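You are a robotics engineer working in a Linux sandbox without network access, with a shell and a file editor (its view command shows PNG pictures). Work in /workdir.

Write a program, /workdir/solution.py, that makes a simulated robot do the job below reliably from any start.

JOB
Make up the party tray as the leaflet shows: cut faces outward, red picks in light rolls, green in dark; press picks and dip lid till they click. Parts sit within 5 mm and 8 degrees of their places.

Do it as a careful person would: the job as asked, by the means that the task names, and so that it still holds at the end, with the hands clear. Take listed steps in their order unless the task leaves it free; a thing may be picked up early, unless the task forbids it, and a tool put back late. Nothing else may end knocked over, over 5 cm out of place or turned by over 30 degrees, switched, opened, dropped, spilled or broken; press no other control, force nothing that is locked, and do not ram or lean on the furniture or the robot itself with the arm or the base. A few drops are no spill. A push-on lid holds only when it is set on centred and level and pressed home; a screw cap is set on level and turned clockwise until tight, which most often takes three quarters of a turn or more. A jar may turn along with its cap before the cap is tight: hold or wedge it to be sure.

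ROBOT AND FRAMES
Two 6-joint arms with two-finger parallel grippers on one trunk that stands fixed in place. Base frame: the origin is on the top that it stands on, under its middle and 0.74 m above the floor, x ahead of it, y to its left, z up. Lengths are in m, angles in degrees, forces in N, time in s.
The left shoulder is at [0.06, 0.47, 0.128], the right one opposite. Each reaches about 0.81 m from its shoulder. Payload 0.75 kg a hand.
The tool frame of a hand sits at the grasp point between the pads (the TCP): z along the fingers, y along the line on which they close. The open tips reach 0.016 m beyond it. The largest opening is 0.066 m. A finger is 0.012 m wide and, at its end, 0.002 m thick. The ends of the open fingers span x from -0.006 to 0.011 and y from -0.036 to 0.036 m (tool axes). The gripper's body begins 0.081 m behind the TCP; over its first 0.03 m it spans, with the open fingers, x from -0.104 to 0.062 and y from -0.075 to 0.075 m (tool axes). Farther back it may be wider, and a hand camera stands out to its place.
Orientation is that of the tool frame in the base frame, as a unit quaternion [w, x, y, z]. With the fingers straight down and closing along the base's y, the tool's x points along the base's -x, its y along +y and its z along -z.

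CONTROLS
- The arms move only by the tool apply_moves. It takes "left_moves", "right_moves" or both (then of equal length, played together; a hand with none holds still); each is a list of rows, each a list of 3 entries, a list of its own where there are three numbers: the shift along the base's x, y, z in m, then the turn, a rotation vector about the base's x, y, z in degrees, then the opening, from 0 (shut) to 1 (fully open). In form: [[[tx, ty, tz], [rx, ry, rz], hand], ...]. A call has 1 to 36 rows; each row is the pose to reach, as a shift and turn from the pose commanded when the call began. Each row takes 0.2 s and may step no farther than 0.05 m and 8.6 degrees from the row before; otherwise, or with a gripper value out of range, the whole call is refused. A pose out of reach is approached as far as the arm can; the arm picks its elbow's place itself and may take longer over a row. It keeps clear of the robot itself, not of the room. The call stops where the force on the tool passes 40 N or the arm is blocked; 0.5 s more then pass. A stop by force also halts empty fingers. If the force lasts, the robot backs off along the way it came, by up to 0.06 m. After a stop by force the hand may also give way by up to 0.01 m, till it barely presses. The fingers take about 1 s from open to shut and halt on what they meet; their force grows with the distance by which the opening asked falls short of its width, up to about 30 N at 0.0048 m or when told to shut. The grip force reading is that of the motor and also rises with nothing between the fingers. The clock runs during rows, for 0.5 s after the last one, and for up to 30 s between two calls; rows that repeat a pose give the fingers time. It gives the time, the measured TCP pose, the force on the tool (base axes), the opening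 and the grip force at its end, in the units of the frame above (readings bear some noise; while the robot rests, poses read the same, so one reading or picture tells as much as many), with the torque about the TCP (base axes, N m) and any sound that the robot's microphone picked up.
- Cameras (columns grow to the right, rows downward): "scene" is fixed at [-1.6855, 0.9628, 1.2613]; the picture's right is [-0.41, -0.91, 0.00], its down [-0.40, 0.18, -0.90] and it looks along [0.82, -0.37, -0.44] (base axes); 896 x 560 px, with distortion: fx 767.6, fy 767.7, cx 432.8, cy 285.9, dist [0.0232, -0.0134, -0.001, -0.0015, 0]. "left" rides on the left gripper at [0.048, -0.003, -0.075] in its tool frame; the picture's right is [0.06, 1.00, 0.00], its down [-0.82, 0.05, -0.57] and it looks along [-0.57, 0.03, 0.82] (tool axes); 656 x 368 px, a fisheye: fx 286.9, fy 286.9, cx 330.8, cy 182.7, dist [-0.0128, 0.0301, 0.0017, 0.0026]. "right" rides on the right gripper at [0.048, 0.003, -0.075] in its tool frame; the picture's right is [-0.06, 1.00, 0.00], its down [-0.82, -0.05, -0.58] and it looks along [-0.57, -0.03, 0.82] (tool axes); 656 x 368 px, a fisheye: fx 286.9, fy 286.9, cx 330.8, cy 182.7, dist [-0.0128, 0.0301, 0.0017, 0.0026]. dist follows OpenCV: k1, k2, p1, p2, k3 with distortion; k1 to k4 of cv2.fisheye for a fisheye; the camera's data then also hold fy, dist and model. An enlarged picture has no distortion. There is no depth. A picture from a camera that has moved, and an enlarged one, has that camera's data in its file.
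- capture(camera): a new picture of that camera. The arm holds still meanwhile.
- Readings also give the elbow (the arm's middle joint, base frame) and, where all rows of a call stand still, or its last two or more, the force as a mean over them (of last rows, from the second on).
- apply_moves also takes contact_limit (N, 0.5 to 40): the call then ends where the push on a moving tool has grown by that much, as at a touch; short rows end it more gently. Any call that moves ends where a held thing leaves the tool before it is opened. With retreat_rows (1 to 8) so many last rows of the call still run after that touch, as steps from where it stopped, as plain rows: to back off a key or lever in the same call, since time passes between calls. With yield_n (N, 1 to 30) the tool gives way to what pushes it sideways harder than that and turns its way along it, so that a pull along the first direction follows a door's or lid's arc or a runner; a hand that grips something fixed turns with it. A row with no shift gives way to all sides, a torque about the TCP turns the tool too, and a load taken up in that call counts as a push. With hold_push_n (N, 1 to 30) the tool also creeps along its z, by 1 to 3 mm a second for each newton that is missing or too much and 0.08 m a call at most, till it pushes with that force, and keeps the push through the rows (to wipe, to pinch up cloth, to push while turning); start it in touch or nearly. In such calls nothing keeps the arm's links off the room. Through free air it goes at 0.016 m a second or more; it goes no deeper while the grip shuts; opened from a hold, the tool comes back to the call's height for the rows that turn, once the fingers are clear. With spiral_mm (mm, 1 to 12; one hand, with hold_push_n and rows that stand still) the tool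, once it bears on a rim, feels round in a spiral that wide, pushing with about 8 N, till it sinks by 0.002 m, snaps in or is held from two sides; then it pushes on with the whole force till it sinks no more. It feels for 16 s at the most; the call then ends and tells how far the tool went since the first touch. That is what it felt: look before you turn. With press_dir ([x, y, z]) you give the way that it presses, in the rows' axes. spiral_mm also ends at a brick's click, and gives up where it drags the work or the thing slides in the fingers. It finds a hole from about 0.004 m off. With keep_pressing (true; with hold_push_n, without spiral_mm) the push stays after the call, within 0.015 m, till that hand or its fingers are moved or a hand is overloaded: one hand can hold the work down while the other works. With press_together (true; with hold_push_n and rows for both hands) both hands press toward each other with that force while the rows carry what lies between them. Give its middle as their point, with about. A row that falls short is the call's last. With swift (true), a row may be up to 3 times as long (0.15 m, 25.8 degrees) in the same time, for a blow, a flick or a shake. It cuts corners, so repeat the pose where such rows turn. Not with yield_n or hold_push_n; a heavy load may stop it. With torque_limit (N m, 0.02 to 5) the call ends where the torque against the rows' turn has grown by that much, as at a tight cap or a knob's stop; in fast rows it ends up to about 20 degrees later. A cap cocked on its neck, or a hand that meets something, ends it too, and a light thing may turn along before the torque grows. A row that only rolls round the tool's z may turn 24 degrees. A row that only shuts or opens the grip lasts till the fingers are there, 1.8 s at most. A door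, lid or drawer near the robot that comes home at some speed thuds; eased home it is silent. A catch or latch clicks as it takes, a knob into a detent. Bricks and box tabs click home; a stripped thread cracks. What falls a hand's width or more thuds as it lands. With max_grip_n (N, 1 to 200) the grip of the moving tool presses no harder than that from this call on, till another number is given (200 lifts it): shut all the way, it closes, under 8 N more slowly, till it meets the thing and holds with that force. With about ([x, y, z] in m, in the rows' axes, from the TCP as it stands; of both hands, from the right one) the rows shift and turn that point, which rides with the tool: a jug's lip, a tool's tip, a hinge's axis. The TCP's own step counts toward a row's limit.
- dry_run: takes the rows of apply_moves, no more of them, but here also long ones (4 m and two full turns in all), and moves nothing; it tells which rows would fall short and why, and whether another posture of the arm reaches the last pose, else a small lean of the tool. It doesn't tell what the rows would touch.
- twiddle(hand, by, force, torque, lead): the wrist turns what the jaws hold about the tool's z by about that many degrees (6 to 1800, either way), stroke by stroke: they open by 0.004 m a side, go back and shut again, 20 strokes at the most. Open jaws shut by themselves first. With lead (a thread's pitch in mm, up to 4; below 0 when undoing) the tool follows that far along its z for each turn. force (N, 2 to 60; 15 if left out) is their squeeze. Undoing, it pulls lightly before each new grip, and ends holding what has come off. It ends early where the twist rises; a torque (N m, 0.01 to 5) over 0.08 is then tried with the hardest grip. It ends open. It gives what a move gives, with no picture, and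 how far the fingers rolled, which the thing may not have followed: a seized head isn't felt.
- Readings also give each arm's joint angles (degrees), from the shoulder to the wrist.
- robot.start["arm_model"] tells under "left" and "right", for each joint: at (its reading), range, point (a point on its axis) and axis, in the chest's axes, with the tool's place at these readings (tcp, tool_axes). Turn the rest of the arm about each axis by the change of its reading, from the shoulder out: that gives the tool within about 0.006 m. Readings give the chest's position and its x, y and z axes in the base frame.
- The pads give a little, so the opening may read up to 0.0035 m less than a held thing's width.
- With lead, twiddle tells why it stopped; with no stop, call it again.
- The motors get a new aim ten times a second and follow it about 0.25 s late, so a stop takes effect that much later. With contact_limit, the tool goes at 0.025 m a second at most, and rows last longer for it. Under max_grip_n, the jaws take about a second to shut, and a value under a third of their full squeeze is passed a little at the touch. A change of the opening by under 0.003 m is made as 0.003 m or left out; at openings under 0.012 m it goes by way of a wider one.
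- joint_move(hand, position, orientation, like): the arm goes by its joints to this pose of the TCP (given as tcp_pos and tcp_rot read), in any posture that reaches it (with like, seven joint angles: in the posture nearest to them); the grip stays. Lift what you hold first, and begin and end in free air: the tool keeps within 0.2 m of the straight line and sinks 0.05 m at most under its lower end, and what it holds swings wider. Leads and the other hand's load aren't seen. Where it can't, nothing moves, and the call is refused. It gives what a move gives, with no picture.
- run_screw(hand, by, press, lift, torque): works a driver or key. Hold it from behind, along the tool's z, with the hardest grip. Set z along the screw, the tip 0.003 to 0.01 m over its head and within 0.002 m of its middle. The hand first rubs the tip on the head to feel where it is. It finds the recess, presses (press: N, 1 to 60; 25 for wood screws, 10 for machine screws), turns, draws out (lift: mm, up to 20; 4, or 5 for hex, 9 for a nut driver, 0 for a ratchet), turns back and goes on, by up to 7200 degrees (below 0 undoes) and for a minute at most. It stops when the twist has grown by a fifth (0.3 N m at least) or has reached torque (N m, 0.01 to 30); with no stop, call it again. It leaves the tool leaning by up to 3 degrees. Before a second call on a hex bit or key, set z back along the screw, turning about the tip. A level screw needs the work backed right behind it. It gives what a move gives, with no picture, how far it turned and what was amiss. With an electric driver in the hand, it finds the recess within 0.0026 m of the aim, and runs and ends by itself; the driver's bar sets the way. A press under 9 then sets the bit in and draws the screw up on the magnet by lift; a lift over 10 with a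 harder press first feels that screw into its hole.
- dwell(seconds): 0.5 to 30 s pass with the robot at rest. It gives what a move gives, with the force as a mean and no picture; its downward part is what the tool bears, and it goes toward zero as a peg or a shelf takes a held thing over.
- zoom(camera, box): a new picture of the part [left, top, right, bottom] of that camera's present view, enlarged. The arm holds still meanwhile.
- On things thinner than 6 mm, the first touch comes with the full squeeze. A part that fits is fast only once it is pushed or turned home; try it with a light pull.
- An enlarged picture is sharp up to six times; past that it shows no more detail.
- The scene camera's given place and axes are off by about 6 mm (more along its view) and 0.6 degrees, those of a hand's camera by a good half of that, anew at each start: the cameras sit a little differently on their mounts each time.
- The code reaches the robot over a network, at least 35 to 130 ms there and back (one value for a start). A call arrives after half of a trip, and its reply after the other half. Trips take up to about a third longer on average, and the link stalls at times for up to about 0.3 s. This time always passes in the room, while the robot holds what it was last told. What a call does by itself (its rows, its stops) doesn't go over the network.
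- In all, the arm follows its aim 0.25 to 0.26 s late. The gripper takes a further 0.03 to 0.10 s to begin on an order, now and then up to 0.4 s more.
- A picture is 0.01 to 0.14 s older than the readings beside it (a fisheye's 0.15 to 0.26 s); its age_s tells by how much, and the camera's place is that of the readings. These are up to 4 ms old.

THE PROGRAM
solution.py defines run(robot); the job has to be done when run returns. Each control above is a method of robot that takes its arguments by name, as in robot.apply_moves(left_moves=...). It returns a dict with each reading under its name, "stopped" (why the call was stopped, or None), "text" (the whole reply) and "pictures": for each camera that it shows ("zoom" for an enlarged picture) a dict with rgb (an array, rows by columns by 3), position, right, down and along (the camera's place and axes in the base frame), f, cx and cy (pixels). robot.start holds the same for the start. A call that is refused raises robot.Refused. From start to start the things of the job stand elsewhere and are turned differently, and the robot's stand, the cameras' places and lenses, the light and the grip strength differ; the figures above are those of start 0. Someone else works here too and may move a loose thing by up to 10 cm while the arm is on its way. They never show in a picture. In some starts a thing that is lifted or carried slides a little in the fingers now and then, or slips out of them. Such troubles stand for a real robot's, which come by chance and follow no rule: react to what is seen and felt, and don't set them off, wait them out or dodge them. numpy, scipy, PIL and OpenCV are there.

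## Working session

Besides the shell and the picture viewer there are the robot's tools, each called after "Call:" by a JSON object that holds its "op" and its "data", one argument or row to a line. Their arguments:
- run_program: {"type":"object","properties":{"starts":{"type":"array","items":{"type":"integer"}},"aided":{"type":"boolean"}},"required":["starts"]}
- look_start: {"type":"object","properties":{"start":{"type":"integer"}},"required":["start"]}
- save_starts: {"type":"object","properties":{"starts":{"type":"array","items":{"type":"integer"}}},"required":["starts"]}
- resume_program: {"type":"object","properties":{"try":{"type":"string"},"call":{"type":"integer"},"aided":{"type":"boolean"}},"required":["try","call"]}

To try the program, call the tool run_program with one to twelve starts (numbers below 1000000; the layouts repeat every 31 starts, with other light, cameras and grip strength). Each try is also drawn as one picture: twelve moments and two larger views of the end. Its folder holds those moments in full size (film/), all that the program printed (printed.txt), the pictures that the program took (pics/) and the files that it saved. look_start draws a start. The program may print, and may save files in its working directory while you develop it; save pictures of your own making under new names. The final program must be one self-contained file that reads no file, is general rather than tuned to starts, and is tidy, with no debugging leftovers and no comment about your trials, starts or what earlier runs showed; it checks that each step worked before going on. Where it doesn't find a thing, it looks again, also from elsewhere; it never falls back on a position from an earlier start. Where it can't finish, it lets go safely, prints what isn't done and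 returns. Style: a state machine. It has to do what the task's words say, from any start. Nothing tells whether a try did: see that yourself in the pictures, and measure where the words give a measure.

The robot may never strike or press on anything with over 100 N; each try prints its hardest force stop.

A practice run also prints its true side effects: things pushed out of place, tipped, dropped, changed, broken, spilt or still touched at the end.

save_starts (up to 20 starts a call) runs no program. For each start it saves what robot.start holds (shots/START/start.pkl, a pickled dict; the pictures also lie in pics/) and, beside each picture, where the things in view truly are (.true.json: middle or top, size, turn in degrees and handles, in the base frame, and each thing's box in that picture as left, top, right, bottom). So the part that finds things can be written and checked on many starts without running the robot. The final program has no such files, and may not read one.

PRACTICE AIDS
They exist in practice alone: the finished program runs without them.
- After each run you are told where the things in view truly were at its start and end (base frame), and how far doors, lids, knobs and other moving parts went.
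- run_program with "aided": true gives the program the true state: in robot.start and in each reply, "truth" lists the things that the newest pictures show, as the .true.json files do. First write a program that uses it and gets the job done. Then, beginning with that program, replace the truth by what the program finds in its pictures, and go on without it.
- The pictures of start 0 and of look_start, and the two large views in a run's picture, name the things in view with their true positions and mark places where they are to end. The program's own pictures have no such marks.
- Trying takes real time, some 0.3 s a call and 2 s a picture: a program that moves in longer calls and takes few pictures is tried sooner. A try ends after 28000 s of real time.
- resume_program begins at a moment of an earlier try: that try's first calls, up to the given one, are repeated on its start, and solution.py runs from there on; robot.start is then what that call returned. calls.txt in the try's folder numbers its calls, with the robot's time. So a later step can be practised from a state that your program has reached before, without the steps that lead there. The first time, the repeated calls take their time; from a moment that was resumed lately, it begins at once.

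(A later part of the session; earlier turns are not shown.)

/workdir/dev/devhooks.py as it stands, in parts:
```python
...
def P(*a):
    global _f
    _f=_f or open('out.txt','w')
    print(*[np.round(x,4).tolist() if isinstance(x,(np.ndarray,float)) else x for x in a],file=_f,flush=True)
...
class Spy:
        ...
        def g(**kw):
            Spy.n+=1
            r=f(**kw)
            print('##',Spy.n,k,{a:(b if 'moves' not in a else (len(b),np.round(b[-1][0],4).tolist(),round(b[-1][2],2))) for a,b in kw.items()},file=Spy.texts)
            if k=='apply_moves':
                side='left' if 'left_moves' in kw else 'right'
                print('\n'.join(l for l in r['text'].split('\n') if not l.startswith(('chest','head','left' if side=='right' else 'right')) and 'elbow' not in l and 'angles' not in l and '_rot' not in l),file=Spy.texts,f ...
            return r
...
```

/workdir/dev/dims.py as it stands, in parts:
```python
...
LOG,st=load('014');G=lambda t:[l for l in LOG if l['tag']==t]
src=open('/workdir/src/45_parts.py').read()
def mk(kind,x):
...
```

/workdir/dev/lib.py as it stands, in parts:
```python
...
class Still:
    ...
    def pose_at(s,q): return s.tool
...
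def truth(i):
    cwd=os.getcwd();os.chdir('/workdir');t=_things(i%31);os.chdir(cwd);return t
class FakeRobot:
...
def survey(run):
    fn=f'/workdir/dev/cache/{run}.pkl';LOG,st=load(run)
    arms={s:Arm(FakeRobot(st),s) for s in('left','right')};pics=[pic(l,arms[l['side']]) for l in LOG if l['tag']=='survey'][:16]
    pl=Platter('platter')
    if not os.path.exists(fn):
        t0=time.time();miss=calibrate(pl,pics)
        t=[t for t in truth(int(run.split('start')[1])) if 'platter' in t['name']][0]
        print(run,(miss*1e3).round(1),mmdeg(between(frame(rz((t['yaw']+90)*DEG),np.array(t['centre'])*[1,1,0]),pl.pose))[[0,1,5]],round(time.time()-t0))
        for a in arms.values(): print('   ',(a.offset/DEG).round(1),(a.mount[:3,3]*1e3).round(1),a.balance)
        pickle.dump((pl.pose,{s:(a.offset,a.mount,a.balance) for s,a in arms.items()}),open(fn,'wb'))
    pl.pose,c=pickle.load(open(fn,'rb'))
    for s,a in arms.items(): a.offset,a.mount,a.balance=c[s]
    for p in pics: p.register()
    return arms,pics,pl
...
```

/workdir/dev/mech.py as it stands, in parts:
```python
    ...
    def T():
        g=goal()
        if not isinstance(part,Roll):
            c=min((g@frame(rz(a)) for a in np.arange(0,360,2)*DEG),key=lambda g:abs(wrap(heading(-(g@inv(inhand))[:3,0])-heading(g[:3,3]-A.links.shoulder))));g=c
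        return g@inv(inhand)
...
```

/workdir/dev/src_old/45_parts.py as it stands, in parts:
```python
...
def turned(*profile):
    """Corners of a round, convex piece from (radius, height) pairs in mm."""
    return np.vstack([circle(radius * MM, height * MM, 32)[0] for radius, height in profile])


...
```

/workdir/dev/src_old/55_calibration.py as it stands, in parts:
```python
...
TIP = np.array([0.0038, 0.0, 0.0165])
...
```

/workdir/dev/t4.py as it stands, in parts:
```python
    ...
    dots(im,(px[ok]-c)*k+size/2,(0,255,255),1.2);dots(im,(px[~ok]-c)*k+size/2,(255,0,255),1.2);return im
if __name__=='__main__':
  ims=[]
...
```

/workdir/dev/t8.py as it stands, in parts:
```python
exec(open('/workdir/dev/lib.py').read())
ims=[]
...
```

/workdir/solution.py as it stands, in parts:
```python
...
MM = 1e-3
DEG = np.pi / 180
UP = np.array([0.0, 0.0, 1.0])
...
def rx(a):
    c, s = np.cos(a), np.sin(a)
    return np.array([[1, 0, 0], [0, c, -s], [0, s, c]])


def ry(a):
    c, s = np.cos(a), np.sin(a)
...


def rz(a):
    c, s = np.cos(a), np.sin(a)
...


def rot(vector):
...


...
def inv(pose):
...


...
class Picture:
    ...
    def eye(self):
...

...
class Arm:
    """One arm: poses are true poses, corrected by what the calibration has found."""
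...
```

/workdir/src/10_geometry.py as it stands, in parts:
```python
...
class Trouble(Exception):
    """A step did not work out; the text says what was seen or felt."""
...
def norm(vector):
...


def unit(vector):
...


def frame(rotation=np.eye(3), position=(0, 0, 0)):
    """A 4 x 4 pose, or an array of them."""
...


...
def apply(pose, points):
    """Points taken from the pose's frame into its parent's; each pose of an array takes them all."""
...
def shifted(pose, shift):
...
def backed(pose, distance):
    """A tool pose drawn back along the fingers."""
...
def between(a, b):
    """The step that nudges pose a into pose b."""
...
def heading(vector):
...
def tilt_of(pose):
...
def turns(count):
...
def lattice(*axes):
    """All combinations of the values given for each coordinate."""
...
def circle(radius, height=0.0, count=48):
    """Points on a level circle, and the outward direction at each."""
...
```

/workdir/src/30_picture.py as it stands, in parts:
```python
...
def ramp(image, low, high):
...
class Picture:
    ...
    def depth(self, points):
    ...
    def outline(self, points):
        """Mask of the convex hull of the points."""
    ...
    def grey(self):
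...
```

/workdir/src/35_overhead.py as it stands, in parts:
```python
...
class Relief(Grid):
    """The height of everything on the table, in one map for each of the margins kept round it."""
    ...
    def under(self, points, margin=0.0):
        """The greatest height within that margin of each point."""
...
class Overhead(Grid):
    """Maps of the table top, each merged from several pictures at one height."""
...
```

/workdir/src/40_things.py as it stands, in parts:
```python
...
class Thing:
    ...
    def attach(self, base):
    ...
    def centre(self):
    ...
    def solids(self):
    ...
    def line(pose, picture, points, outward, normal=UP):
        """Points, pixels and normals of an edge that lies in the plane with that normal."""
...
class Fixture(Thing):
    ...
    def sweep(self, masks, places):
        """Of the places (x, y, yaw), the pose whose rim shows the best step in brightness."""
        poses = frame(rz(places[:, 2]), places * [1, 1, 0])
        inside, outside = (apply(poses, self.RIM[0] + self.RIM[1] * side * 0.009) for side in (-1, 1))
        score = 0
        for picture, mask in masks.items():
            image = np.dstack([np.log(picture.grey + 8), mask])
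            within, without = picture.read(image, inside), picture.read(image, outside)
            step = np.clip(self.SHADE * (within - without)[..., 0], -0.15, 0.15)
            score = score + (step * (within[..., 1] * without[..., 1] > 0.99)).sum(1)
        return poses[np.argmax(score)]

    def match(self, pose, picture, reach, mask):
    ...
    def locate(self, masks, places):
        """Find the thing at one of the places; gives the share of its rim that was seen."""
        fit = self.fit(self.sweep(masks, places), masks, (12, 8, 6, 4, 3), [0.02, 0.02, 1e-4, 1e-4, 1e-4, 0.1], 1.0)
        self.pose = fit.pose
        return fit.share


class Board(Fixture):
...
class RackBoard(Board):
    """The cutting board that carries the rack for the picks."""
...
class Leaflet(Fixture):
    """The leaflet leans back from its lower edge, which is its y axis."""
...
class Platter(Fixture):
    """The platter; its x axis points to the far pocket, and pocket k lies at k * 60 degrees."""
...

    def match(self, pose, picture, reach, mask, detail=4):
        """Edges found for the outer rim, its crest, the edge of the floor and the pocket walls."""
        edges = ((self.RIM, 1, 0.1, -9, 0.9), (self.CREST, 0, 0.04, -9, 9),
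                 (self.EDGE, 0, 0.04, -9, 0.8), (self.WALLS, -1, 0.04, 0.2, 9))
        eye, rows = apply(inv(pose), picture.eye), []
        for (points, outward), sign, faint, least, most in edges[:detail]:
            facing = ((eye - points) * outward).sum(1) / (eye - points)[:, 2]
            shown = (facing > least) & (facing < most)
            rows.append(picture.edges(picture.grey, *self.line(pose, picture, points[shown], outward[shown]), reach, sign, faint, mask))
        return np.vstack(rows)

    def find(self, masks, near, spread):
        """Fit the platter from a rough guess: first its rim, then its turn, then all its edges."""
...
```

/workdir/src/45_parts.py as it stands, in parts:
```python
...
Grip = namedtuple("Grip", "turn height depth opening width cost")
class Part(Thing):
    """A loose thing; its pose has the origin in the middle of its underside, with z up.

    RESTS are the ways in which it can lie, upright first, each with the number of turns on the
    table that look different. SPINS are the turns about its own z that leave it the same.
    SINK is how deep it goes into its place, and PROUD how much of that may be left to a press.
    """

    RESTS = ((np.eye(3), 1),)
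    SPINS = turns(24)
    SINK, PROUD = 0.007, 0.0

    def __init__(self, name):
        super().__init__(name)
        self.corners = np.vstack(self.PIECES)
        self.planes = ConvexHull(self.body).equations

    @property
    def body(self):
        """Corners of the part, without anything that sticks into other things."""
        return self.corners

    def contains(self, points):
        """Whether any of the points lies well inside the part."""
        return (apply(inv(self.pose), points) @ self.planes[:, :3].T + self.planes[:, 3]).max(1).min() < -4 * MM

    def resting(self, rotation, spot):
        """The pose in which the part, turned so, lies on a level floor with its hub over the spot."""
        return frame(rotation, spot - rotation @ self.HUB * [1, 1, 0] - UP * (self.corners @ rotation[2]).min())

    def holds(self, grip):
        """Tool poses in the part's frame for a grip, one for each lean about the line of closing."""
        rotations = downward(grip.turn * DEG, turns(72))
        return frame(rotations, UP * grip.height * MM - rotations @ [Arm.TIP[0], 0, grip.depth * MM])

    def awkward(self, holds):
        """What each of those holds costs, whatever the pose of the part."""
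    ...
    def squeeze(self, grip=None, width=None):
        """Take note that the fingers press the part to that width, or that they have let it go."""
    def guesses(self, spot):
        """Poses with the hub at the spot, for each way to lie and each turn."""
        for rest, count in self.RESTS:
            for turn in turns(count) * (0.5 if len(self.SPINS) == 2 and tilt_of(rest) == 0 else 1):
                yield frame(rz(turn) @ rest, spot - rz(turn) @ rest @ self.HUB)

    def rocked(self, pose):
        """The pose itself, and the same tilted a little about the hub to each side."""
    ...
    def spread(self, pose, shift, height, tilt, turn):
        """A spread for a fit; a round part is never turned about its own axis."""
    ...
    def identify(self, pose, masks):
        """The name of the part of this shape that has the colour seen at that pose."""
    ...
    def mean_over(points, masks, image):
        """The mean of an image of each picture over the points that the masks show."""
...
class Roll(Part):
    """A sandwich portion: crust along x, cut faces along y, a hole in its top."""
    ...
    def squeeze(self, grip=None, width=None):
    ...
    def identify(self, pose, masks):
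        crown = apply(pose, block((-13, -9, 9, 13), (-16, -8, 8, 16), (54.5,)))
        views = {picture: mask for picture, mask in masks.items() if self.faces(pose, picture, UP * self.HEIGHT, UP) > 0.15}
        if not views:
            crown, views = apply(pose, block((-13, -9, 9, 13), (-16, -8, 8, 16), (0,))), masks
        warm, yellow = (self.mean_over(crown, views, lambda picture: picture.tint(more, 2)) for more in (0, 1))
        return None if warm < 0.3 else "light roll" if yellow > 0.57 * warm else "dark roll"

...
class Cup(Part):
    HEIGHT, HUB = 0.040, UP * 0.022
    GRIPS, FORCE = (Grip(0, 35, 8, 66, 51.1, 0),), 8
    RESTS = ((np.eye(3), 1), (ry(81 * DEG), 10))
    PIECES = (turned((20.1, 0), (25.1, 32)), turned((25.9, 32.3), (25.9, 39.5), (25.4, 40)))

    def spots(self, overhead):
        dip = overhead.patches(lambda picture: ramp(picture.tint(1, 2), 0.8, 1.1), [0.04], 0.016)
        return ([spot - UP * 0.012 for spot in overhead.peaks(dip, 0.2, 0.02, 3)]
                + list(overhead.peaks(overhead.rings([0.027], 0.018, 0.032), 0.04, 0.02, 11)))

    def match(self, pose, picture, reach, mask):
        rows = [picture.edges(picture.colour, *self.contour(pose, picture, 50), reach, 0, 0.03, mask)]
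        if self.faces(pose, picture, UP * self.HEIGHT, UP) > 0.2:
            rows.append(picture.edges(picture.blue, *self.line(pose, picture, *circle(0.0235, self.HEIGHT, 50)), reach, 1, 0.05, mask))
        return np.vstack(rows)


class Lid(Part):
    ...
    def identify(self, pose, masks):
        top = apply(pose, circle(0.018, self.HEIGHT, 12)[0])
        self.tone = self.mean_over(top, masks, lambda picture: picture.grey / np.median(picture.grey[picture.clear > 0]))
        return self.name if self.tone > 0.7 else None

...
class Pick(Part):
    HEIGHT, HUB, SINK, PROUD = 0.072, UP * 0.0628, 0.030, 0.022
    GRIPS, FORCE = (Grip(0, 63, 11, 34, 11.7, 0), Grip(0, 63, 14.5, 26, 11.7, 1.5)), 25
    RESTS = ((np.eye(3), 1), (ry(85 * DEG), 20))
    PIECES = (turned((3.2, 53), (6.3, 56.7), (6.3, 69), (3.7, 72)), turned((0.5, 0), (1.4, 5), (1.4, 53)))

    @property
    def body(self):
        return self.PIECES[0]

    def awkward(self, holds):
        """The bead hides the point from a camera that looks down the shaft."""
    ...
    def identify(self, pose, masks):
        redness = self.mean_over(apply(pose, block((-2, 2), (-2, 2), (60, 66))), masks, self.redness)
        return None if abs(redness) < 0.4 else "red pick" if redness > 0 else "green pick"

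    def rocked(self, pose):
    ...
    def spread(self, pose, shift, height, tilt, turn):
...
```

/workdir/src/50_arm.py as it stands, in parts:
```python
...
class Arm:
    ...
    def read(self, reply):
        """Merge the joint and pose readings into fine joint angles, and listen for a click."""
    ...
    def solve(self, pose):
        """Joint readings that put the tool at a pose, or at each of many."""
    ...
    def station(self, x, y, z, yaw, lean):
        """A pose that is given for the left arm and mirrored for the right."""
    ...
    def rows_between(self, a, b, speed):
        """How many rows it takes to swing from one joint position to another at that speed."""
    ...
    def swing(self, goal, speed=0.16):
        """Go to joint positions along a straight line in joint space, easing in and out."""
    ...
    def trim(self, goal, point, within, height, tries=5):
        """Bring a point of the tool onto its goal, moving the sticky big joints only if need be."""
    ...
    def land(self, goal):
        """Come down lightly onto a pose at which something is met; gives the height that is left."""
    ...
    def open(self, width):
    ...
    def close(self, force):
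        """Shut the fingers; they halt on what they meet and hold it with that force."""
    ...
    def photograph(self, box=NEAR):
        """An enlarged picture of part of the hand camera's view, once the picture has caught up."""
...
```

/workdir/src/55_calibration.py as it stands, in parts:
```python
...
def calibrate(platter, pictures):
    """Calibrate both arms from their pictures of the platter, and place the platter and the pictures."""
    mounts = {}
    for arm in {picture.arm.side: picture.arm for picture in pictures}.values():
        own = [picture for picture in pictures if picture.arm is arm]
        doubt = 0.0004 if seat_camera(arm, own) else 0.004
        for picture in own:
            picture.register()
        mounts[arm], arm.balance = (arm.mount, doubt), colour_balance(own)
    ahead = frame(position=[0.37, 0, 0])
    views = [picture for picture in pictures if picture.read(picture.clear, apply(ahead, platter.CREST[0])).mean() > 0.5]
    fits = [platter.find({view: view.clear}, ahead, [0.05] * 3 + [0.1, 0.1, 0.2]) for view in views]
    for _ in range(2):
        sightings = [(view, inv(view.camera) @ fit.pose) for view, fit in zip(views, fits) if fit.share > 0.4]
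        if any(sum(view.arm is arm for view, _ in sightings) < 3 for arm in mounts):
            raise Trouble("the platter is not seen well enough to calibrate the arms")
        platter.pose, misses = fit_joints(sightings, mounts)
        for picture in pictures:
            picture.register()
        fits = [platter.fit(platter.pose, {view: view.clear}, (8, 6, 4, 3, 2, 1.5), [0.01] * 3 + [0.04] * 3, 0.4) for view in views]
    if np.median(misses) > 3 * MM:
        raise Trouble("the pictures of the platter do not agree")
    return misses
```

```bash
cd /workdir && cat > src/60_table.py <<'EOF'
# --------------------------------------------------------------- the table

class Place:
    """Where a part belongs: on the platter, or on the part that fills another place."""

    def __init__(self, name, under, local):
        self.name, self.under, self.local = name, under, local
        self.part, self.clicked, self.presses = None, False, 0

    @property
    def base(self):
        return self.under.part if isinstance(self.under, Place) else self.under

    @property
    def pose(self):
        return self.base.pose @ self.local

    @property
    def done(self):
        return self.part is not None and (self.clicked or not self.part.PROUD)

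    def is_filled_by(self, part):
        """Whether the part sits here, or would with a press."""
        if part.name != self.name or self.base is None or isinstance(part.base, Arm):
            return False
        seen, leeway = inv(self.pose) @ part.pose, 2 if self.clicked else 1
        off = apply(seen, part.HUB) - part.HUB
        turn = np.arcsin(abs(seen[1, 0])) if len(part.SPINS) == 2 else 0
        return (norm(off[:2]) < 4.5 * MM * leeway and off[2] < 3 * MM + part.PROUD
                and max(tilt_of(seen), turn) < 6.5 * DEG * leeway)


class Table:
    """What is known of the things on the table; a thing that has not been found has no pose."""

    ROBOT = (turned((55, 0), (55, 900)), *(piece + [0.05, y, 0] for y in (-0.47, 0.47) for piece in (
        turned((115, 0), (115, 25)), turned((80, 0), (80, 200)))))

    def __init__(self):
        self.platter = Platter("platter")
        self.rack, self.board, self.leaflet = RackBoard("board with the picks"), Board("board"), Leaflet("leaflet")
        self.parts = [Cup("dip cup"), Lid("dip lid")] + [kind(name) for kind, name in (
            (Roll, "light roll"), (Roll, "dark roll"), (Pick, "red pick"), (Pick, "green pick")) for _ in range(3)]
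        self.places = self.leaflet_steps()
        self.log = []

    def leaflet_steps(self):
        """All places in the order of the leaflet; the far pocket takes a dark roll."""
        ring = Place("dip cup", self.platter, frame(position=UP * Platter.FLOOR))
        pocket = frame(rz(np.pi / 2), [Platter.POCKET, 0, Platter.FLOOR])
        light, dark = ([Place(name, self.platter, frame(rz(turn + first)) @ pocket) for turn in turns(3)]
                       for name, first in (("light roll", np.pi), ("dark roll", 0)))
        picks = [Place(name, roll, frame(position=UP * (Roll.HEIGHT - Pick.SINK)))
                 for name, rolls in (("red pick", light), ("green pick", dark)) for roll in rolls]
        return [ring, Place("dip lid", ring, frame(position=UP * (Cup.HEIGHT - Lid.SINK))), *light, *dark, *picks]

    @property
    def found(self):
        return [part for part in self.parts if part.local is not None]

    def held_by(self, arm):
        return next((part for part in self.parts if part.base is arm), None)

    def forget(self, part):
        for other in self.parts:
            if part in (other, other.base):
                other.base = other.local = None

    def assign(self):
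        """Note which part fills which place."""
        for place in self.places:
            place.part = next((part for part in self.found if place.is_filled_by(part)), None)
            if place.part:
                place.part.attach(place.base)

    def relief(self, without=None):
        """The heights of all things, but for one part and what is stuck in it."""
        things = [thing for thing in (self.platter, self.rack, self.board, self.leaflet) if thing.local is not None]
        things += [part for part in self.found if without is None or without not in (part, part.base)]
        return Relief([*self.ROBOT, *(solid for thing in things for solid in thing.solids())])

    def mask(self, picture, thing=None):
        """What the picture may show of a thing: all but the fingers and the parts in front of it."""
        hidden = np.zeros_like(picture.clear)
        for part in self.found:
            pose = picture.tool @ part.local if part.base is picture.arm else part.pose
            behind = isinstance(thing, (Roll, Cup, Pick)) and part.base is not thing and (
                norm(apply(pose, part.HUB) - picture.eye) > norm(thing.centre - picture.eye))
            if part is not thing and not behind and picture.depth(apply(pose, part.HUB)) > 0.04:
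                for piece in part.PIECES:
                    hidden |= picture.outline(apply(pose, piece))
        return picture.clear & (cv2.dilate(hidden, np.ones((7, 7))) == 0)

    def masks(self, pictures, thing=None):
        return {picture: self.mask(picture, thing) for picture in pictures}

    # From afar

    @staticmethod
    def best_views(pictures, spot, count=4):
        """The pictures that show most of what lies round a spot."""
        ring = spot + circle(0.025, 0, 8)[0]
        worth = {picture: picture.read(picture.clear, ring).mean() ** 2 / norm(spot - picture.eye) for picture in pictures}
        return [picture for picture in sorted(worth, key=worth.get)[::-1][:count] if worth[picture] > 0.8]

    def find_fixtures(self, pictures):
        masks, step = self.masks(pictures), 0.008
        places = lattice(np.arange(0.26, 0.45, step), np.arange(0.18, 0.46, step), np.arange(-15, 16, 3) * DEG)
        self.rack.locate(masks, np.vstack([places, places * [1, -1, 1]]))
        self.board.locate(masks, places * [1, -np.sign(self.rack.centre[1]), 1])
        self.leaflet.locate(masks, lattice(np.arange(0.5, 0.64, step), np.arange(-0.16, 0.16, step), np.arange(-9, 10, 3) * DEG))

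    def find_platter(self, pictures):
        masks = self.masks(self.best_views(pictures, self.platter.centre, 5))
        fit = self.platter.find(masks, self.platter.level, [0.02, 0.02, 0.002, 0.002, 0.002, 0.2])
        if fit.share < 0.4:
            raise Trouble("the platter is not seen")
        self.platter.pose = fit.pose

    def polish(self, part, pictures, guesses):
        """The best fit of a part from guesses near it; it gets the part's name if it is good."""
        part.pose = guesses[0]
        masks = self.masks(self.best_views(pictures, part.centre), part)
        fits = [part.fit(guess, masks, (6, 4, 3, 2.5, 2), part.spread(guess, 0.005, 0.004, 0.1, 0.15), 0.8) for guess in guesses]
        for fit in fits:
            fit.merit = fit.share + 0.12 * (tilt_of(fit.pose) < 30 * DEG)
        fit = max(fits, key=lambda fit: fit.merit)
        fit.name = part.identify(fit.pose, masks) if fit.share > 0.55 and fit.count > 70 else None
        return fit

    def explain(self, part, spot, pictures):
        """The pose in which a missing part best explains what is seen at a spot."""
        guesses = list(part.guesses(spot))
        part.pose = guesses[0]
        masks = self.masks(self.best_views(pictures, spot, 3), part)
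        fits = [part.fit(guess, masks, (20, 14, 9, 6, 4), part.spread(guess, 0.012, 0.007, 0.3, 0.4), 1.0) for guess in guesses]
        fits.sort(key=lambda fit: -fit.share)
        upright = [fit for fit in fits[3:] if tilt_of(fit.pose) < 30 * DEG]
        best = self.polish(part, pictures, [fit.pose for fit in fits[:3] + upright[:2]])
        if best.name:
            best = self.polish(part, pictures, part.rocked(best.pose))
        part.pose = None
        return best

    def is_possible(self, part, pose):
        """Whether a part at that pose rests on something and is not inside another part."""
        corners, points = apply(pose, part.corners), apply(pose, np.vstack([part.body, part.HUB]))
        gap = np.min(corners[:, 2] - self.relief(part).under(corners, 0.016))
        return gap < 0.009 and not any(other.contains(points) for other in self.found if other is not part)

    def search(self, kind, pictures):
        """Look everywhere for the missing parts of that kind, and again as long as some turn up."""
        missing = [part for part in self.parts if isinstance(part, kind) and part.local is None]
        spots = missing[0].spots(Overhead(self.masks(pictures), self.relief())) if missing else []
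        fits = [self.explain(missing[0], spot, pictures) for spot in spots]
        for fit in sorted(fits, key=lambda fit: -fit.merit):
            part = next((part for part in missing if part.name == fit.name and part.local is None), None)
            if part and self.is_possible(part, fit.pose):
                part.pose = fit.pose
        if any(part.local is not None for part in missing):
            self.search(kind, pictures)

    def confirm(self, parts, pictures):
        """Fit those parts anew, and forget each that is not where it was."""
        for part in parts:
            if part.local is not None and not isinstance(part.base, Arm):
                fit = self.polish(part, pictures, part.rocked(part.pose))
                if fit.name == part.name:
                    part.pose = fit.pose
                else:
                    self.forget(part)

    # From close by

    def sight(self, part, pictures, shift, height, tilt, turn):
        """Fit a part that is in plain view, allowing for those errors."""
        masks, range_ = self.masks(pictures, part), norm(part.centre - pictures[-1].eye)
        reaches = [reach for reach in (24, 16, 10, 6, 4, 2.5, 2) if reach < max(800 * shift / range_, 5)]
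        guesses = part.rocked(part.pose) if tilt > 0.05 else [part.pose]
        fits = [part.fit(guess, masks, reaches, part.spread(guess, shift, height, tilt, turn), 0.9) for guess in guesses]
        fit = max(fits, key=lambda fit: fit.share + 0.05 * (fit is fits[0]))
        if fit.share < 0.5:
            raise Trouble(f"the {part.name} is not seen where it should be")
        part.pose = fit.pose

    def sight_platter(self, picture):
        fit = self.platter.fit(self.platter.level, self.masks([picture]), (8, 5, 3, 2), [0.003] * 3 + [0.004, 0.004, 0.02], 0.7)
        if fit.share < 0.4:
            raise Trouble("the platter is not seen where it was")
        self.platter.pose = fit.pose


EOF
cat > src/70_planner.py <<'EOF'
# ---------------------------------------------------------------- planning

# One carry: the tool's pose in the part's frame, and the place or else the pose that the part goes to.
Move = namedtuple("Move", "cost arm part grip hold place rest")


class Planner:
    """Chooses grips, goals and routes that keep the joints in range and the hand clear of things."""

    BACK, FLIGHT = 0.05, 0.085
    TIGHT = np.array([np.inf, 6, 3, 1.5, 0.7, 0.2, 0, 0])
    CRAMPED = np.array([1000, 100, 40, 20, 8, 3, 1, 0])

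    def __init__(self, table, arms):
        self.table, self.arms = table, arms

    def rate(self, arm, relief, tools, opening, rise):
        """What it costs to work at each tool pose, coming along the fingers or from that far above."""
        cost = np.full(tools.shape[:-2], np.inf)
        able = tools[..., 2, 2] < -0.55
        tools = tools[able]
        poses = np.stack([tools, backed(tools, self.BACK / 2), backed(tools, self.BACK), shifted(tools, UP * rise)], 1)
        spare, shape = arm.spare(poses).min(1), arm.shape(opening)
        room = np.zeros(len(tools), int)
        room[spare > 0] = relief.room(apply(poses[spare > 0, :3], shape), ramp(-shape[:, 2], -0.013, 0.03)).min(1)
        lean = np.pi - tilt_of(tools)
        cost[able] = self.TIGHT[room] + 3 * ramp(-spare, -12 * DEG, 0) ** 2 + (lean / (40 * DEG)) ** 2
        return cost

    def ways(self, arm, relief, part, pose, letting_go):
        """The cost of holding a part at a pose for each grip, spin and lean, and the holds themselves."""
        spins = frame(rz(part.SPINS + (heading(pose[2]) if len(part.SPINS) > 2 else 0)))
        holds = np.array([spins[:, None] @ part.holds(grip) for grip in part.GRIPS])
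        costs = [self.rate(arm, relief, pose @ hold, part.release(grip) if letting_go else grip.opening * MM, part.RISE)
                 + (grip.cost + part.awkward(hold[0])) / 2 for grip, hold in zip(part.GRIPS, holds)]
        return np.array(costs), holds

    def carries(self, part, pose, goals, relief):
        """The cheapest carry by each arm from a pose to each goal, which is a place or a pose."""
        moves = []
        for arm in self.arms:
            take, holds = self.ways(arm, relief, part, pose, False)
            for goal in goals if np.isfinite(take).any() else ():
                place, rest = (goal, None) if isinstance(goal, Place) else (None, goal)
                total = take + self.ways(arm, relief, part, goal.pose if place else rest, True)[0].min(1, keepdims=True)
                best = np.unravel_index(total.argmin(), total.shape)
                if np.isfinite(total[best]):
                    moves.append(Move(total[best], arm, part, part.GRIPS[best[0]], holds[best], place, rest))
        return sorted(moves, key=lambda move: move.cost)

    def rests(self, part, relief, rests):
        """Poses on level, free spots where a part can be put down to be gripped anew."""
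        spots = lattice(np.arange(0.13, 0.42, 0.02), np.arange(-0.44, 0.45, 0.02), [0])
        spots[:, 2] = relief.under(spots)
        around = relief.under(spots[:, None] + circle(0.03, 0, 16)[0], 0.024) - spots[:, None, 2]
        near = relief.under(spots[:, None] + circle(0.04, 0, 16)[0]) - spots[:, None, 2]
        spots = list(spots[(spots[:, 2] < 0.011) & (around.max(1) < MM) & (near.min(1) > -MM)])
        chosen = []
        for spot in sorted(spots, key=lambda spot: norm(spot - [0.15, 0, 0])):
            if len(chosen) < 5 and all(norm(spot - other) > 0.08 for other in chosen):
                chosen.append(spot)
        return [part.resting(rz(turn) @ rest, spot) for spot in chosen for rest, count in rests
                for turn in turns(count) * part.period(rest)]

    def regrips(self, part, places, relief):
        """First halves of the ways to bring a part to one of the places with a stop in between."""
        pose = part.lifted(relief)
        if tilt_of(pose) > 120 * DEG:
            return self.carries(part, pose, self.rests(part, relief, part.RESTS[1:2]), relief)[:1]
        firsts = {}
        for move in self.carries(part, pose, self.rests(part, relief, part.RESTS[:1]), relief) if part.STANDS else ():
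            firsts.setdefault(move.rest.tobytes(), move)
        return [first._replace(cost=first.cost + second.cost + 2.5) for first in list(firsts.values())[:16]
                for second in self.carries(part, first.rest, places, relief)[:1]]

    def best_move(self, places):
        """The cheapest way to go on with those places, which all take the same kind of part."""
        seated = [place.part for place in self.table.places if place not in places]
        reliefs = {part: self.table.relief(part) for part in self.table.found if part.name == places[0].name and part not in seated}
        moves = [move for part, relief in reliefs.items() for move in self.carries(part, part.lifted(relief), places, relief)]
        if min((move.cost for move in moves), default=np.inf) > 7:
            moves += [move for part, relief in reliefs.items() for move in self.regrips(part, places, relief)]
        if not moves:
            raise Trouble(f"no {places[0].name} is found that can be gripped and put in its place")
        return min(moves, key=lambda move: move.cost)

    def goal(self, move, poses):
        """Of those poses and their spins, the one that suits the part as it sits in the hand, or None."""
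        part = move.part
        goals = (np.array(poses)[:, None] @ frame(rz(part.SPINS))).reshape(-1, 4, 4)
        cost = self.rate(move.arm, self.table.relief(part), goals @ inv(part.local), part.release(move.grip), part.RISE)
        return goals[cost.argmin()] if np.isfinite(cost).any() else None

    def press(self, part):
        """The arm and the pose with which shut fingertips best press on top of a part."""
        tools = part.pose @ frame(rz(turns(24)))[:, None] @ part.holds(Grip(0, part.HEIGHT / MM, Arm.TIP[2] / MM, 0, 0, 0))
        relief = self.table.relief(part)
        costs = np.array([self.rate(arm, relief, tools, 0, 0.01) for arm in self.arms]) + 10 * (1 + tools[..., 2, 2])
        if not np.isfinite(costs).any():
            raise Trouble(f"the {part.name} is out of reach of a press")
        best = np.unravel_index(costs.argmin(), costs.shape)
        return self.arms[best[0]], tools[best[1:]]

    @staticmethod
    def raised(arm, pose, heights):
        """For each height that can be reached, the pose lifted by it and drawn in no more than need be."""
        inward = unit((arm.links.shoulder - pose[:3, 3]) * [1, 1, 0])
        for height in heights:
            poses = shifted(pose, UP * height + np.arange(0, 0.13, 0.015)[:, None] * inward)
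            yield from poses[arm.spare(poses) > 0][:1]

    def route(self, arm, goal):
        """Joint positions that lead to a pose, well above everything while the hand travels."""
        load = self.table.held_by(arm)
        relief = self.table.relief(load)
        points = np.vstack([arm.shape(arm.width)] + ([apply(load.local, load.corners)] if load else []))

        def strain(a, b):
            path = apply(arm.pose_at(np.linspace(a, b, 2 + int(arm.rows_between(a, b, 0.06)))), points)
            low = ramp(-path[1:, :, 2].min(1), -self.FLIGHT, 0.02 - self.FLIGHT)
            travel = norm(np.diff(path[..., :2], axis=0)).max(1)
            return np.sum(0.5 + self.CRAMPED[relief.room(path[1:])] + 2000 * low * travel)

        start, end = arm.q, arm.solve(goal)
        outs, ins = ([q] + [arm.solve(pose) for pose in self.raised(arm, arm.pose_at(q), (0.03, 0.06, 0.1, 0.15))] for q in (start, end))
        leaving = [0] + [2 + strain(start, q) for q in outs[1:]]
        arriving = [0] + [2 + strain(q, end) for q in ins[1:]]
        cost, out, in_ = min((leaving[a] + strain(outs[a], ins[b]) + arriving[b], a, b) for a, b in product(range(len(outs)), range(len(ins))))
        if cost > 4 * self.CRAMPED[0]:
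            raise Trouble(f"the {arm.side} arm finds no free way")
        return outs[out:out + 1] * (out > 0) + ins[in_:in_ + 1] * (in_ > 0) + [end]


EOF
cat > src/80_job.py <<'EOF'
# ----------------------------------------------------------------- the job

class State(Enum):
    CALIBRATE = auto()
    SURVEY = auto()
    CHOOSE = auto()
    APPROACH = auto()
    GRASP = auto()
    CARRY = auto()
    LINE_UP = auto()
    SET_DOWN = auto()
    PRESS = auto()
    CHECK = auto()
    INSPECT = auto()
    RECOVER = auto()
    DONE = auto()
    GIVE_UP = auto()


class TrayMaker:
    """The state machine: each state is a method that gives the next state or raises Trouble."""

    # Poses of the left hand as x, y, z, yaw and lean; the right hand takes their mirror images.
    PARK = (0.26, 0.52, 0.26, 0, 0)
    SIDE_VIEWS = ((0.41, 0.49, 0.33, 40, 5), (0.41, 0.48, 0.33, 0, 20), (0.26, 0.50, 0.33, -100, 0))
    PLATTER_VIEWS = ((0.38, 0.05, 0.18, -100, 20), (0.40, 0.17, 0.29, -60, 0), (0.30, 0.20, 0.31, -20, 0),
                     (0.24, 0.08, 0.30, 40, 0), (0.26, 0.06, 0.18, -30, 40))
    ELSEWHERE = ((0, 0, 0, 0, 0), (-0.03, 0.05, -0.02, 12, 4), (0.02, 0.07, 0.01, -12, -4))
    TRIES_PER_PLACE = 6

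    def __init__(self, robot):
        self.arms = Arm(robot, "left"), Arm(robot, "right")
        self.table = Table()
        self.planner = Planner(self.table, self.arms)
        self.arm = self.move = self.goal = None
        self.part = self.place = None
        self.pictures, self.tours = [], 0
        self.inspected = set()
        self.setbacks, self.reason = Counter(), ""

    def run(self):
        state = State.CALIBRATE
        while state not in (State.DONE, State.GIVE_UP):
            try:
                state = getattr(self, state.name.lower())()
            except Trouble as trouble:
                state = self.setback(str(trouble), State.RECOVER)
        self.withdraw()
        if state is State.GIVE_UP:
            left = Counter(place.name for place in self.pending)
            print(f"Not done: {', '.join(f'{count} x {name}' for name, count in left.items()) or 'the last check'} ({self.reason}).")

    def setback(self, reason, state):
        """Go on to that state, unless too much has gone wrong without progress."""
        self.reason = reason
        self.setbacks[len(self.pending)] += 1
        return state if self.setbacks[len(self.pending)] < self.TRIES_PER_PLACE else State.GIVE_UP

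    @property
    def pending(self):
        return [place for place in self.table.places if not place.done]

    # Getting about

    def go(self, arm, pose):
        """Take an arm to a pose; the other one gets out of the way first."""
        if self.arm not in (None, arm):
            self.park(self.arm)
        self.arm = arm
        for q in self.planner.route(arm, pose):
            arm.swing(q)

    def park(self, arm):
        self.go(arm, arm.station(*self.PARK))

    def tour(self, arms, views):
        """Wide pictures from those views, shifted a little from one tour to the next."""
        shift, pictures = self.ELSEWHERE[self.tours % len(self.ELSEWHERE)], []
        self.tours += 1
        for arm in sorted(arms, key=lambda arm: arm is not self.arm):
            for view in views[::-1] if arm is self.arm and self.tours > 1 else views:
                pose = arm.station(*np.add(view, shift))
                self.go(arm, pose if arm.spare(pose) > 0 else arm.station(*view))
                pictures.append(arm.photograph(Arm.WIDE))
        return pictures

    def look_at_place(self):
        """A close picture; if the hand is at a place, the platter and what the place lies on are fitted in it."""
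        picture = self.arm.photograph()
        if self.place:
            self.table.sight_platter(picture)
            if isinstance(self.place.base, Roll):
                self.table.sight(self.place.base, [picture], 0.002, 0.0005, 0.01, 0.03)
        return picture

    def tool_goal(self, height=0.0):
        """The tool pose that puts the held part that high over its goal."""
        return shifted((self.place.pose if self.place else self.move.rest) @ self.goal, UP * height) @ inv(self.part.local)

    # The states

    def calibrate(self):
        for arm in self.arms:
            arm.open(Arm.OPEN)
            self.park(arm)
        self.arm = None
        pictures = self.tour(self.arms, self.SIDE_VIEWS + self.PLATTER_VIEWS)
        self.table.platter.pose = calibrate(self.table.platter, pictures)
        self.pictures = pictures
        return State.SURVEY

    def survey(self):
        table = self.table
        pictures, self.pictures = self.pictures or self.tour(self.arms, self.SIDE_VIEWS + self.PLATTER_VIEWS), []
        table.find_platter(pictures)
        table.find_fixtures(pictures)
        table.confirm(table.parts, pictures)
        for kind in (Roll, Cup, Pick, Lid):
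            table.search(kind, pictures)
        table.assign()
        missing = [part.name for part in table.parts if part.local is None]
        if missing and self.setbacks[len(self.pending)] < 2:
            return self.setback(f"the {missing[0]} is not found", State.SURVEY)
        return State.CHOOSE

    def choose(self):
        pending = self.pending
        if self.table.held_by(self.arm):
            return State.CARRY
        if len(pending) in (6, 0) and len(pending) not in self.inspected:
            return State.INSPECT
        if not pending:
            return State.DONE
        places = [place for place in pending if place.name == pending[0].name]
        self.place = next((place for place in places if place.part and place.presses < 2), None)
        if self.place:
            self.part = self.place.part
            return State.PRESS
        self.move = self.planner.best_move(places)
        self.part, self.place = self.move.part, self.move.place
        return State.APPROACH

    def approach(self):
        arm, part, hold = self.move.arm, self.part, self.move.hold
        self.go(arm, backed(part.pose @ hold, Planner.BACK))
        arm.open(self.move.grip.opening * MM)
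        planned, pictures = part.pose @ hold, [arm.photograph()]
        self.table.sight(part, pictures, 0.005, 0.003, 0.07, 0.1)
        change = between(planned, part.pose @ hold)
        if norm(change[:3]) > 8 * MM or norm(change[3:]) > 10 * DEG:
            return self.setback(f"the {part.name} keeps moving", State.CHOOSE)
        arm.line(backed(part.pose @ hold, Planner.BACK / 2))
        arm.trim(backed(part.pose @ hold, Planner.BACK / 2), Arm.TIP, 1.2 * MM, 3 * MM, 2)
        self.table.sight(part, pictures + [arm.photograph()], 0.002, 0.002, 0.04, 0.05)
        return State.GRASP

    def grasp(self):
        arm, part, grip = self.arm, self.part, self.move.grip
        arm.line(part.pose @ self.move.hold, 0.03)
        arm.trim(part.pose @ self.move.hold, Arm.TIP, 0.8 * MM, 1.5 * MM, 3)
        arm.close(part.FORCE)
        if abs(arm.width - grip.width * MM) > 0.004:
            raise Trouble(f"the fingers did not close on the {part.name} as they should")
        part.attach(arm)
        part.local = shifted(part.local, [0, -apply(part.local, UP * grip.height * MM)[1], 0])
        part.squeeze(grip, arm.width)
        for place in self.table.places:
            if place is self.place or place.part is part:
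                place.part, place.clicked, place.presses = None, False, 0
        arm.line(shifted(arm.pose, UP * part.RISE), 0.03)
        return State.CARRY

    def carry(self):
        arm, part = self.arm, self.part
        if self.place and self.place.base is None:
            raise Trouble(f"what the {part.name} goes on is missing")
        pose = self.place.pose if self.place else self.move.rest
        goal = self.planner.goal(self.move, [pose])
        if goal is None:
            return self.put_aside()
        self.goal = inv(pose) @ goal
        over = next(self.planner.raised(arm, self.tool_goal(), [max(0.075 - goal[2, 3], part.RISE + 0.01), part.RISE]))
        self.go(arm, over)
        self.table.sight(part, [self.look_at_place()], 0.004, 0.004, 0.1, 0.04)
        goal = self.planner.goal(self.move, [self.place.pose if self.place else pose])
        if goal is None:
            return self.put_aside()
        self.goal = inv(self.place.pose if self.place else pose) @ goal
        return State.LINE_UP

    def put_aside(self):
        """The part sits in the hand so that it cannot go to its goal: choose a spot for a new grip."""
        part = self.part
        rests = self.planner.rests(part, self.table.relief(part), part.RESTS[not part.STANDS:])
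        rest = self.planner.goal(self.move, rests) if rests else None
        if rest is None:
            raise Trouble(f"the {part.name} cannot be put down as it is held")
        self.place, self.move = None, self.move._replace(place=None, rest=rest)
        return self.setback(f"the {part.name} has slid in the fingers", State.CARRY)

    def line_up(self):
        arm, part = self.arm, self.part
        self.go(arm, self.tool_goal(part.RISE))
        for height in (part.SINK + 0.009, part.SINK + 0.005):
            arm.line(self.tool_goal(height), 0.03)
            arm.trim(self.tool_goal(height), part.local[:3, 3], MM, 3 * MM, 2)
            self.table.sight(part, [self.look_at_place()], 0.002, 0.002, 0.04, 0.03)
        error = arm.trim(self.tool_goal(height), part.local[:3, 3], 0.6 * MM, 3 * MM)
        if norm(error[:2]) > 2 * MM:
            return self.setback(f"the {part.name} cannot be lined up", State.CARRY)
        return State.SET_DOWN

    def set_down(self):
        arm, part = self.arm, self.part
        arm.clicked = False
        if self.place and isinstance(part, Pick):
            entered = self.tool_goal(part.SINK - 0.008)
            if arm.land(entered) > 4.5 * MM:
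                arm.line(self.tool_goal(part.RISE))
                return self.setback(f"the {part.name} missed its hole", State.CARRY)
            arm.trim(entered, Arm.TIP, MM, 5 * MM, 2)
        arm.land(self.tool_goal())
        if self.place and isinstance(part, Pick) and not arm.clicked:
            arm.press(Arm.TIP)
        if self.place:
            self.place.clicked = arm.clicked
        self.let_go()
        return State.CHECK

    def let_go(self):
        self.part.attach(self.place.base if self.place else None)
        self.part.squeeze()
        self.arm.open(self.part.release(self.move.grip))

    def press(self):
        part, place = self.part, self.place
        arm, tool = self.planner.press(part)
        hold = inv(part.pose) @ tool
        self.go(arm, backed(tool, Planner.BACK))
        self.table.sight(part, [self.look_at_place()], 0.002, 0.002, 0.03, 0.03)
        arm.close(15)
        arm.line(shifted(part.pose @ hold, UP * 0.008))
        arm.trim(shifted(part.pose @ hold, UP * 0.008), Arm.TIP, 0.8 * MM, 3 * MM)
        arm.clicked = False
        place.presses += 1
        arm.land(part.pose @ hold)
        arm.press(Arm.TIP)
        place.clicked = arm.clicked
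        if place.clicked:
            part.pose = shifted(part.pose, UP * (place.pose[2, 3] - part.pose[2, 3]))
        arm.line(shifted(arm.pose, UP * 0.012))
        return State.CHECK if place.clicked else self.setback(f"the {part.name} does not click", State.CHECK)

    def check(self):
        arm, part, place = self.arm, self.part, self.place
        arm.line(backed(arm.pose, 0.04))
        if arm.opening == 0:
            arm.open(0.04)
        picture = self.look_at_place()
        self.table.sight(part, [picture], 0.003, 0.002, 0.06, 0.06)
        self.table.assign()
        if place and place.part is not part:
            return self.setback(f"the {part.name} does not sit in its place", State.CHOOSE)
        if place and not part.PROUD:
            self.bed(part, place, [picture])
        return State.CHOOSE

    def bed(self, part, place, pictures):
        """Fit a seated part again, knowing that it stands flat on the platter."""
        seen = inv(place.pose) @ part.pose
        part.pose = place.pose @ frame(rz(heading(seen[:3, 0])), apply(seen, part.HUB) * [1, 1, 0])
        self.table.sight(part, pictures, 0.002, 0.0003, 0.005, 0.04)

    def inspect(self):
        """Look the tray over from several sides: before the picks go in, and at the end."""
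        stage, table = len(self.pending), self.table
        pictures = self.tour([self.arm], self.PLATTER_VIEWS)
        table.find_platter(pictures)
        table.confirm([place.part for place in table.places if place.part and not place.clicked], pictures)
        table.assign()
        if len(self.pending) > stage:
            raise Trouble(f"a {self.pending[0].name} is not in its place")
        self.inspected.add(stage)
        return State.CHOOSE

    def recover(self):
        """Free the hand, and find out anew where everything is."""
        arm = self.arm
        load = self.table.held_by(arm)
        if load and arm.width < (self.move.grip.width - 6) * MM:
            load.squeeze()
            self.table.forget(load)
            load = None
        if not load:
            arm.open(min(arm.width + 0.014, Arm.OPEN))
        return State.SURVEY if self.table.platter.local is not None else State.CALIBRATE

    def withdraw(self):
        """Put down whatever is still held and take the hand away."""
        with suppress(Trouble):
            if self.table.held_by(self.arm):
                self.put_aside()
                self.goal = np.eye(4)
                self.go(self.arm, self.tool_goal(self.part.RISE))
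                self.arm.land(self.tool_goal())
                self.let_go()
        with suppress(Trouble):
            self.park(self.arm)


def run(robot):
    TrayMaker(robot).run()
EOF
python3 - <<'EOF'
s=open('/workdir/src/45_parts.py').read()
s=s.replace('''    SINK is how deep it goes into its place, and PROUD how much of that may be left to a press.
''','''    SINK is how deep it goes into its place, PROUD how much of that may be left to a press, and
    RISE how far it is lifted straight up.
''')
s=s.replace('''    SPINS = turns(24)
    SINK, PROUD = 0.007, 0.0
''','''    SPINS, STANDS = turns(36), True
    SINK, PROUD, RISE = 0.007, 0.0, 0.025
''')
s=s.replace('''    def holds(self, grip):''','''    def lifted(self, relief):
        """The pose, raised a little if it seems to reach into what the part lies on."""
        body = apply(self.pose, self.body)
        return shifted(self.pose, UP * np.clip(np.max(relief.under(body) - body[:, 2]), 0, 4 * MM))

    def period(self, rest):
        """The share of a full turn on the table after which the part, lying so, looks the same."""
        return 0.5 if len(self.SPINS) == 2 and abs(rest[2, 2]) > 0.99 else 1

    @staticmethod
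    def release(grip):
        """The opening with which the fingers let go."""
        return min((grip.width + 14) * MM, Arm.OPEN)

    def holds(self, grip):''')
s=s.replace('''turns(count) * (0.5 if len(self.SPINS) == 2 and tilt_of(rest) == 0 else 1):''','''turns(count) * self.period(rest):''')
s=s.replace("RESTS = ((np.eye(3), 1), (ry(81 * DEG), 10))","RESTS = ((np.eye(3), 1), (ry(81 * DEG), 10), (rx(np.pi), 1))")
s=s.replace('''    HEIGHT, HUB, SINK, PROUD = 0.072, UP * 0.0628, 0.030, 0.022
''','''    HEIGHT, HUB, STANDS = 0.072, UP * 0.0628, False
    SINK, PROUD, RISE = 0.0295, 0.022, 0.04
''')
s=s.replace('''        self.tone = self.mean_over(top, masks, lambda picture: picture.grey / np.median(picture.grey[picture.clear > 0]))
        return self.name if self.tone > 0.7 else None''','''        tone = self.mean_over(top, masks, lambda picture: picture.grey / np.median(picture.grey[picture.clear > 0]))
        return self.name if tone > 0.7 else None''')
open('/workdir/src/45_parts.py','w').write(s)
s=open('/workdir/src/40_things.py').read()
s=s.replace('''        """Find the thing at one of the places; gives the share of its rim that was seen."""
''','''        """Find the thing at one of the places."""
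''').replace('''        self.pose = fit.pose
        return fit.share
''','''        if fit.share > 0.35:
            self.pose = fit.pose
        elif self.local is None:
            raise Trouble(f"the {self.name} is not seen")
''')
s=s.replace('''    def match(self, pose, picture, reach, mask, detail=4):''','''    @property
    def level(self):
        return frame(rz(heading(self.pose[:3, 0])), self.pose[:3, 3])

    def match(self, pose, picture, reach, mask, detail=4):''')
open('/workdir/src/40_things.py','w').write(s)
s=open('/workdir/src/55_calibration.py').read()
s=s.replace('''"""Calibrate both arms from their pictures of the platter, and place the platter and the pictures."""''','''"""Calibrate both arms from their pictures of the platter and place the pictures; gives its pose."""''')
s=s.replace("platter.pose, misses = fit_joints","pose, misses = fit_joints").replace("platter.fit(platter.pose, {view","platter.fit(pose, {view").replace("    return misses\n","    return pose\n")
open('/workdir/src/55_calibration.py','w').write(s)
s=open('/workdir/src/60_table.py').read().replace("        self.log = []\n","");open('/workdir/src/60_table.py','w').write(s)
s=open('/workdir/dev/lib.py').read().replace("miss=calibrate(pl,pics)","pl.pose=calibrate(pl,pics);miss=np.zeros(1)");open('/workdir/dev/lib.py','w').write(s)
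EOF
cat > dev/p1.py <<'EOF'
# offline planning over the true layouts
exec(open('/workdir/dev/lib.py').read())
ST=pickle.load(open('/workdir/shots/0/start.pkl','rb'))
def world(i,rng):
    tr=truth(i);T=Table();g=lambda k:[t for t in tr if t['name'].startswith(k)]
    t=g('party')[0];T.platter.pose=frame(rz((t['yaw']+90)*DEG),np.array(t['centre'])*[1,1,0])
    bs={int(np.sign(t['centre'][1])):t for t in g('cutti')}
    for b,sg in((T.rack,-1),(T.board,1)):
        t=bs.get(sg);b.pose=frame(rz(((t['yaw']+45)%90-45)*DEG),np.array(t['centre'])*[1,1,0]) if t else frame(np.eye(3),[.35,sg*.31,0])
    pk=np.array([t['centre'] for t in g('bead')])
    if -1 not in bs:
        d=np.linalg.svd(pk-pk.mean(0))[2][0];d*=np.sign(d[1]);R=rz(heading(d)-np.pi/2);T.rack.pose=frame(R,(pk.mean(0)-R@[.1155,0,0])*[1,1,0])
    T.leaflet.pose=frame(np.eye(3),[T.platter.centre[0]+.165,T.platter.centre[1]-.01,0])
    for k,p in zip((0,2,4,1,3,5),T.parts[8:]): p.pose=T.rack.pose@frame(position=[.1155,(k-2.5)*.042,.01])
    for nm,ps in(('honey',T.parts[:1]),('dip l',T.parts[1:2]),('ham',T.parts[2:5]),('turk',T.parts[5:8])):
        ts=g(nm)
        for k,p in enumerate(ps):
            if k<len(ts):
                t=ts[k];c=np.array(t['centre']);b=T.board if c[1]>0 else T.rack;l=apply(inv(b.pose),c)
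                d=b.pose[:3,0]*np.sign(l[0]) if abs(l[0])-.16>abs(l[1])-.14 else b.pose[:3,1]*np.sign(l[1])
                R=rot(np.cross(UP,d)*t['tilt']*DEG)@rz(t['yaw']*DEG);p.pose=frame(R,c-R@UP*p.HEIGHT/2)
            else:
                while True:
                    c=np.array([rng.uniform(.22,.48),rng.uniform(.2,.42)*(1 if isinstance(p,Roll) else -1),.01])
                    if all(norm((c-o.centre)[:2])>.07 for o in T.found): break
                p.pose=frame(rz(rng.uniform(0,6)),c)
    return T
def plan(T,log):
    arms=[Arm(FakeRobot(ST),s) for s in('left','right')];P=Planner(T,arms)
    for n in range(30):
        pend=[p for p in T.places if not p.done]
        if not pend: return True
        try: m=P.best_move([p for p in pend if p.name==pend[0].name])
        except Trouble as e: log.append('FAIL '+str(e));return False
        lean=np.arctan2(m.hold[2,0],m.hold[2,2])
        pk=round(heading(apply(inv(T.platter.pose),m.place.pose[:3,3]))/DEG) if m.place else 'STAGE'
        log.append(f"{m.part.name[0] if 'dip' not in m.part.name else m.part.name[4:]}{m.arm.side[0].upper()}{pk}:{m.part.GRIPS.index(m.grip)}/{(lean/DEG)%360-180:.0f}={m.cost:.1f}")
        m.part.pose=m.place.pose if m.place else m.rest
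        if m.place: m.place.clicked=True
        T.assign()
if __name__=='__main__':
  for i in map(int,sys.argv[1:]):
    t=time.time();log=[];plan(world(i,np.random.default_rng(i)),log);print(i,f'{time.time()-t:.0f}s',' '.join(log),flush=True)
EOF
export OMP_NUM_THREADS=1 OPENBLAS_NUM_THREADS=1; timeout 500 python3 dev/p1.py 0 8 23
```

```text
0 6s cupR-4:0/0=0.0 lidR-7:0/-25=1.5 lL180:0/0=0.0 lL60:0/0=0.0 lR-60:0/10=0.1 dL120:0/0=0.0 dL-120:0/-15=0.3 dL0:0/20=0.5 rR-180:0/0=0.0 rR-60:0/0=0.0 rR60:0/30=1.1 gR-120:0/0=0.0 gR120:0/20=0.5 gR0:0/25=0.8
8 6s cupR0:0/-40=1.9 lidR0:0/-5=0.7 lL180:0/0=0.0 lL60:0/0=0.0 lL-60:2/-40=6.3 dL120:0/0=0.0 dL-120:0/-10=0.1 dL0:0/25=0.8 rR180:0/0=0.0 rR-60:0/0=0.0 rR60:0/30=1.1 gR-120:0/0=0.0 gR120:0/20=0.5 gR0:0/20=0.5
23 7s cupR180:0/10=0.1 lidR176:0/-5=0.8 lL180:0/5=0.0 lL60:0/10=0.1 lLSTAGE:0/-10=2.7 lR-60:0/0=0.0 dR-120:0/0=0.0 dL120:0/0=0.0 dL0:0/-35=2.9 rR180:0/0=0.0 rR-60:0/0=0.0 rR60:0/20=0.5 gR-120:0/0=0.0 gR120:0/-5=0.0 gR0:0/10=0.2
```

```bash
cd /workdir && sed -i 's/{(lean\/DEG)%360-180:.0f}/{180-(lean\/DEG)%360:.0f}/' dev/p1.py; export OMP_NUM_THREADS=1 OPENBLAS_NUM_THREADS=1; (python3 dev/p1.py $(seq 0 15) > /tmp/a.txt 2>&1 & python3 dev/p1.py $(seq 16 30) >/tmp/b.txt 2>&1; wait); cat /tmp/a.txt /tmp/b.txt | python3 -c "
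import sys
for l in sys.stdin:
    w=l.split();print(*w[:2],len(w)-2,*[x for x in w[2:] if '=' not in x or float(x.split('=')[1])>1.9])"
```

```text
0 6s 14
1 6s 14 lL-60:2/-30=2.6
2 6s 14 lL-60:2/-40=6.7 dL0:0/-35=3.8
/workdir/src/60_table.py:28: RuntimeWarning: 5 invalid value encountered in arcsinTraceback (most recent call last):
  File "<string>", line 4, in <module>
    w=l.split();print(*w[:2],len(w)-2,*[x for x in w[2:] if '=' not in x or float(x.split('=')[1])>1.9])
                                                                            ~~~~~^^^^^^^^^^^^^^^^^
ValueError: could not convert string to float: ''
```

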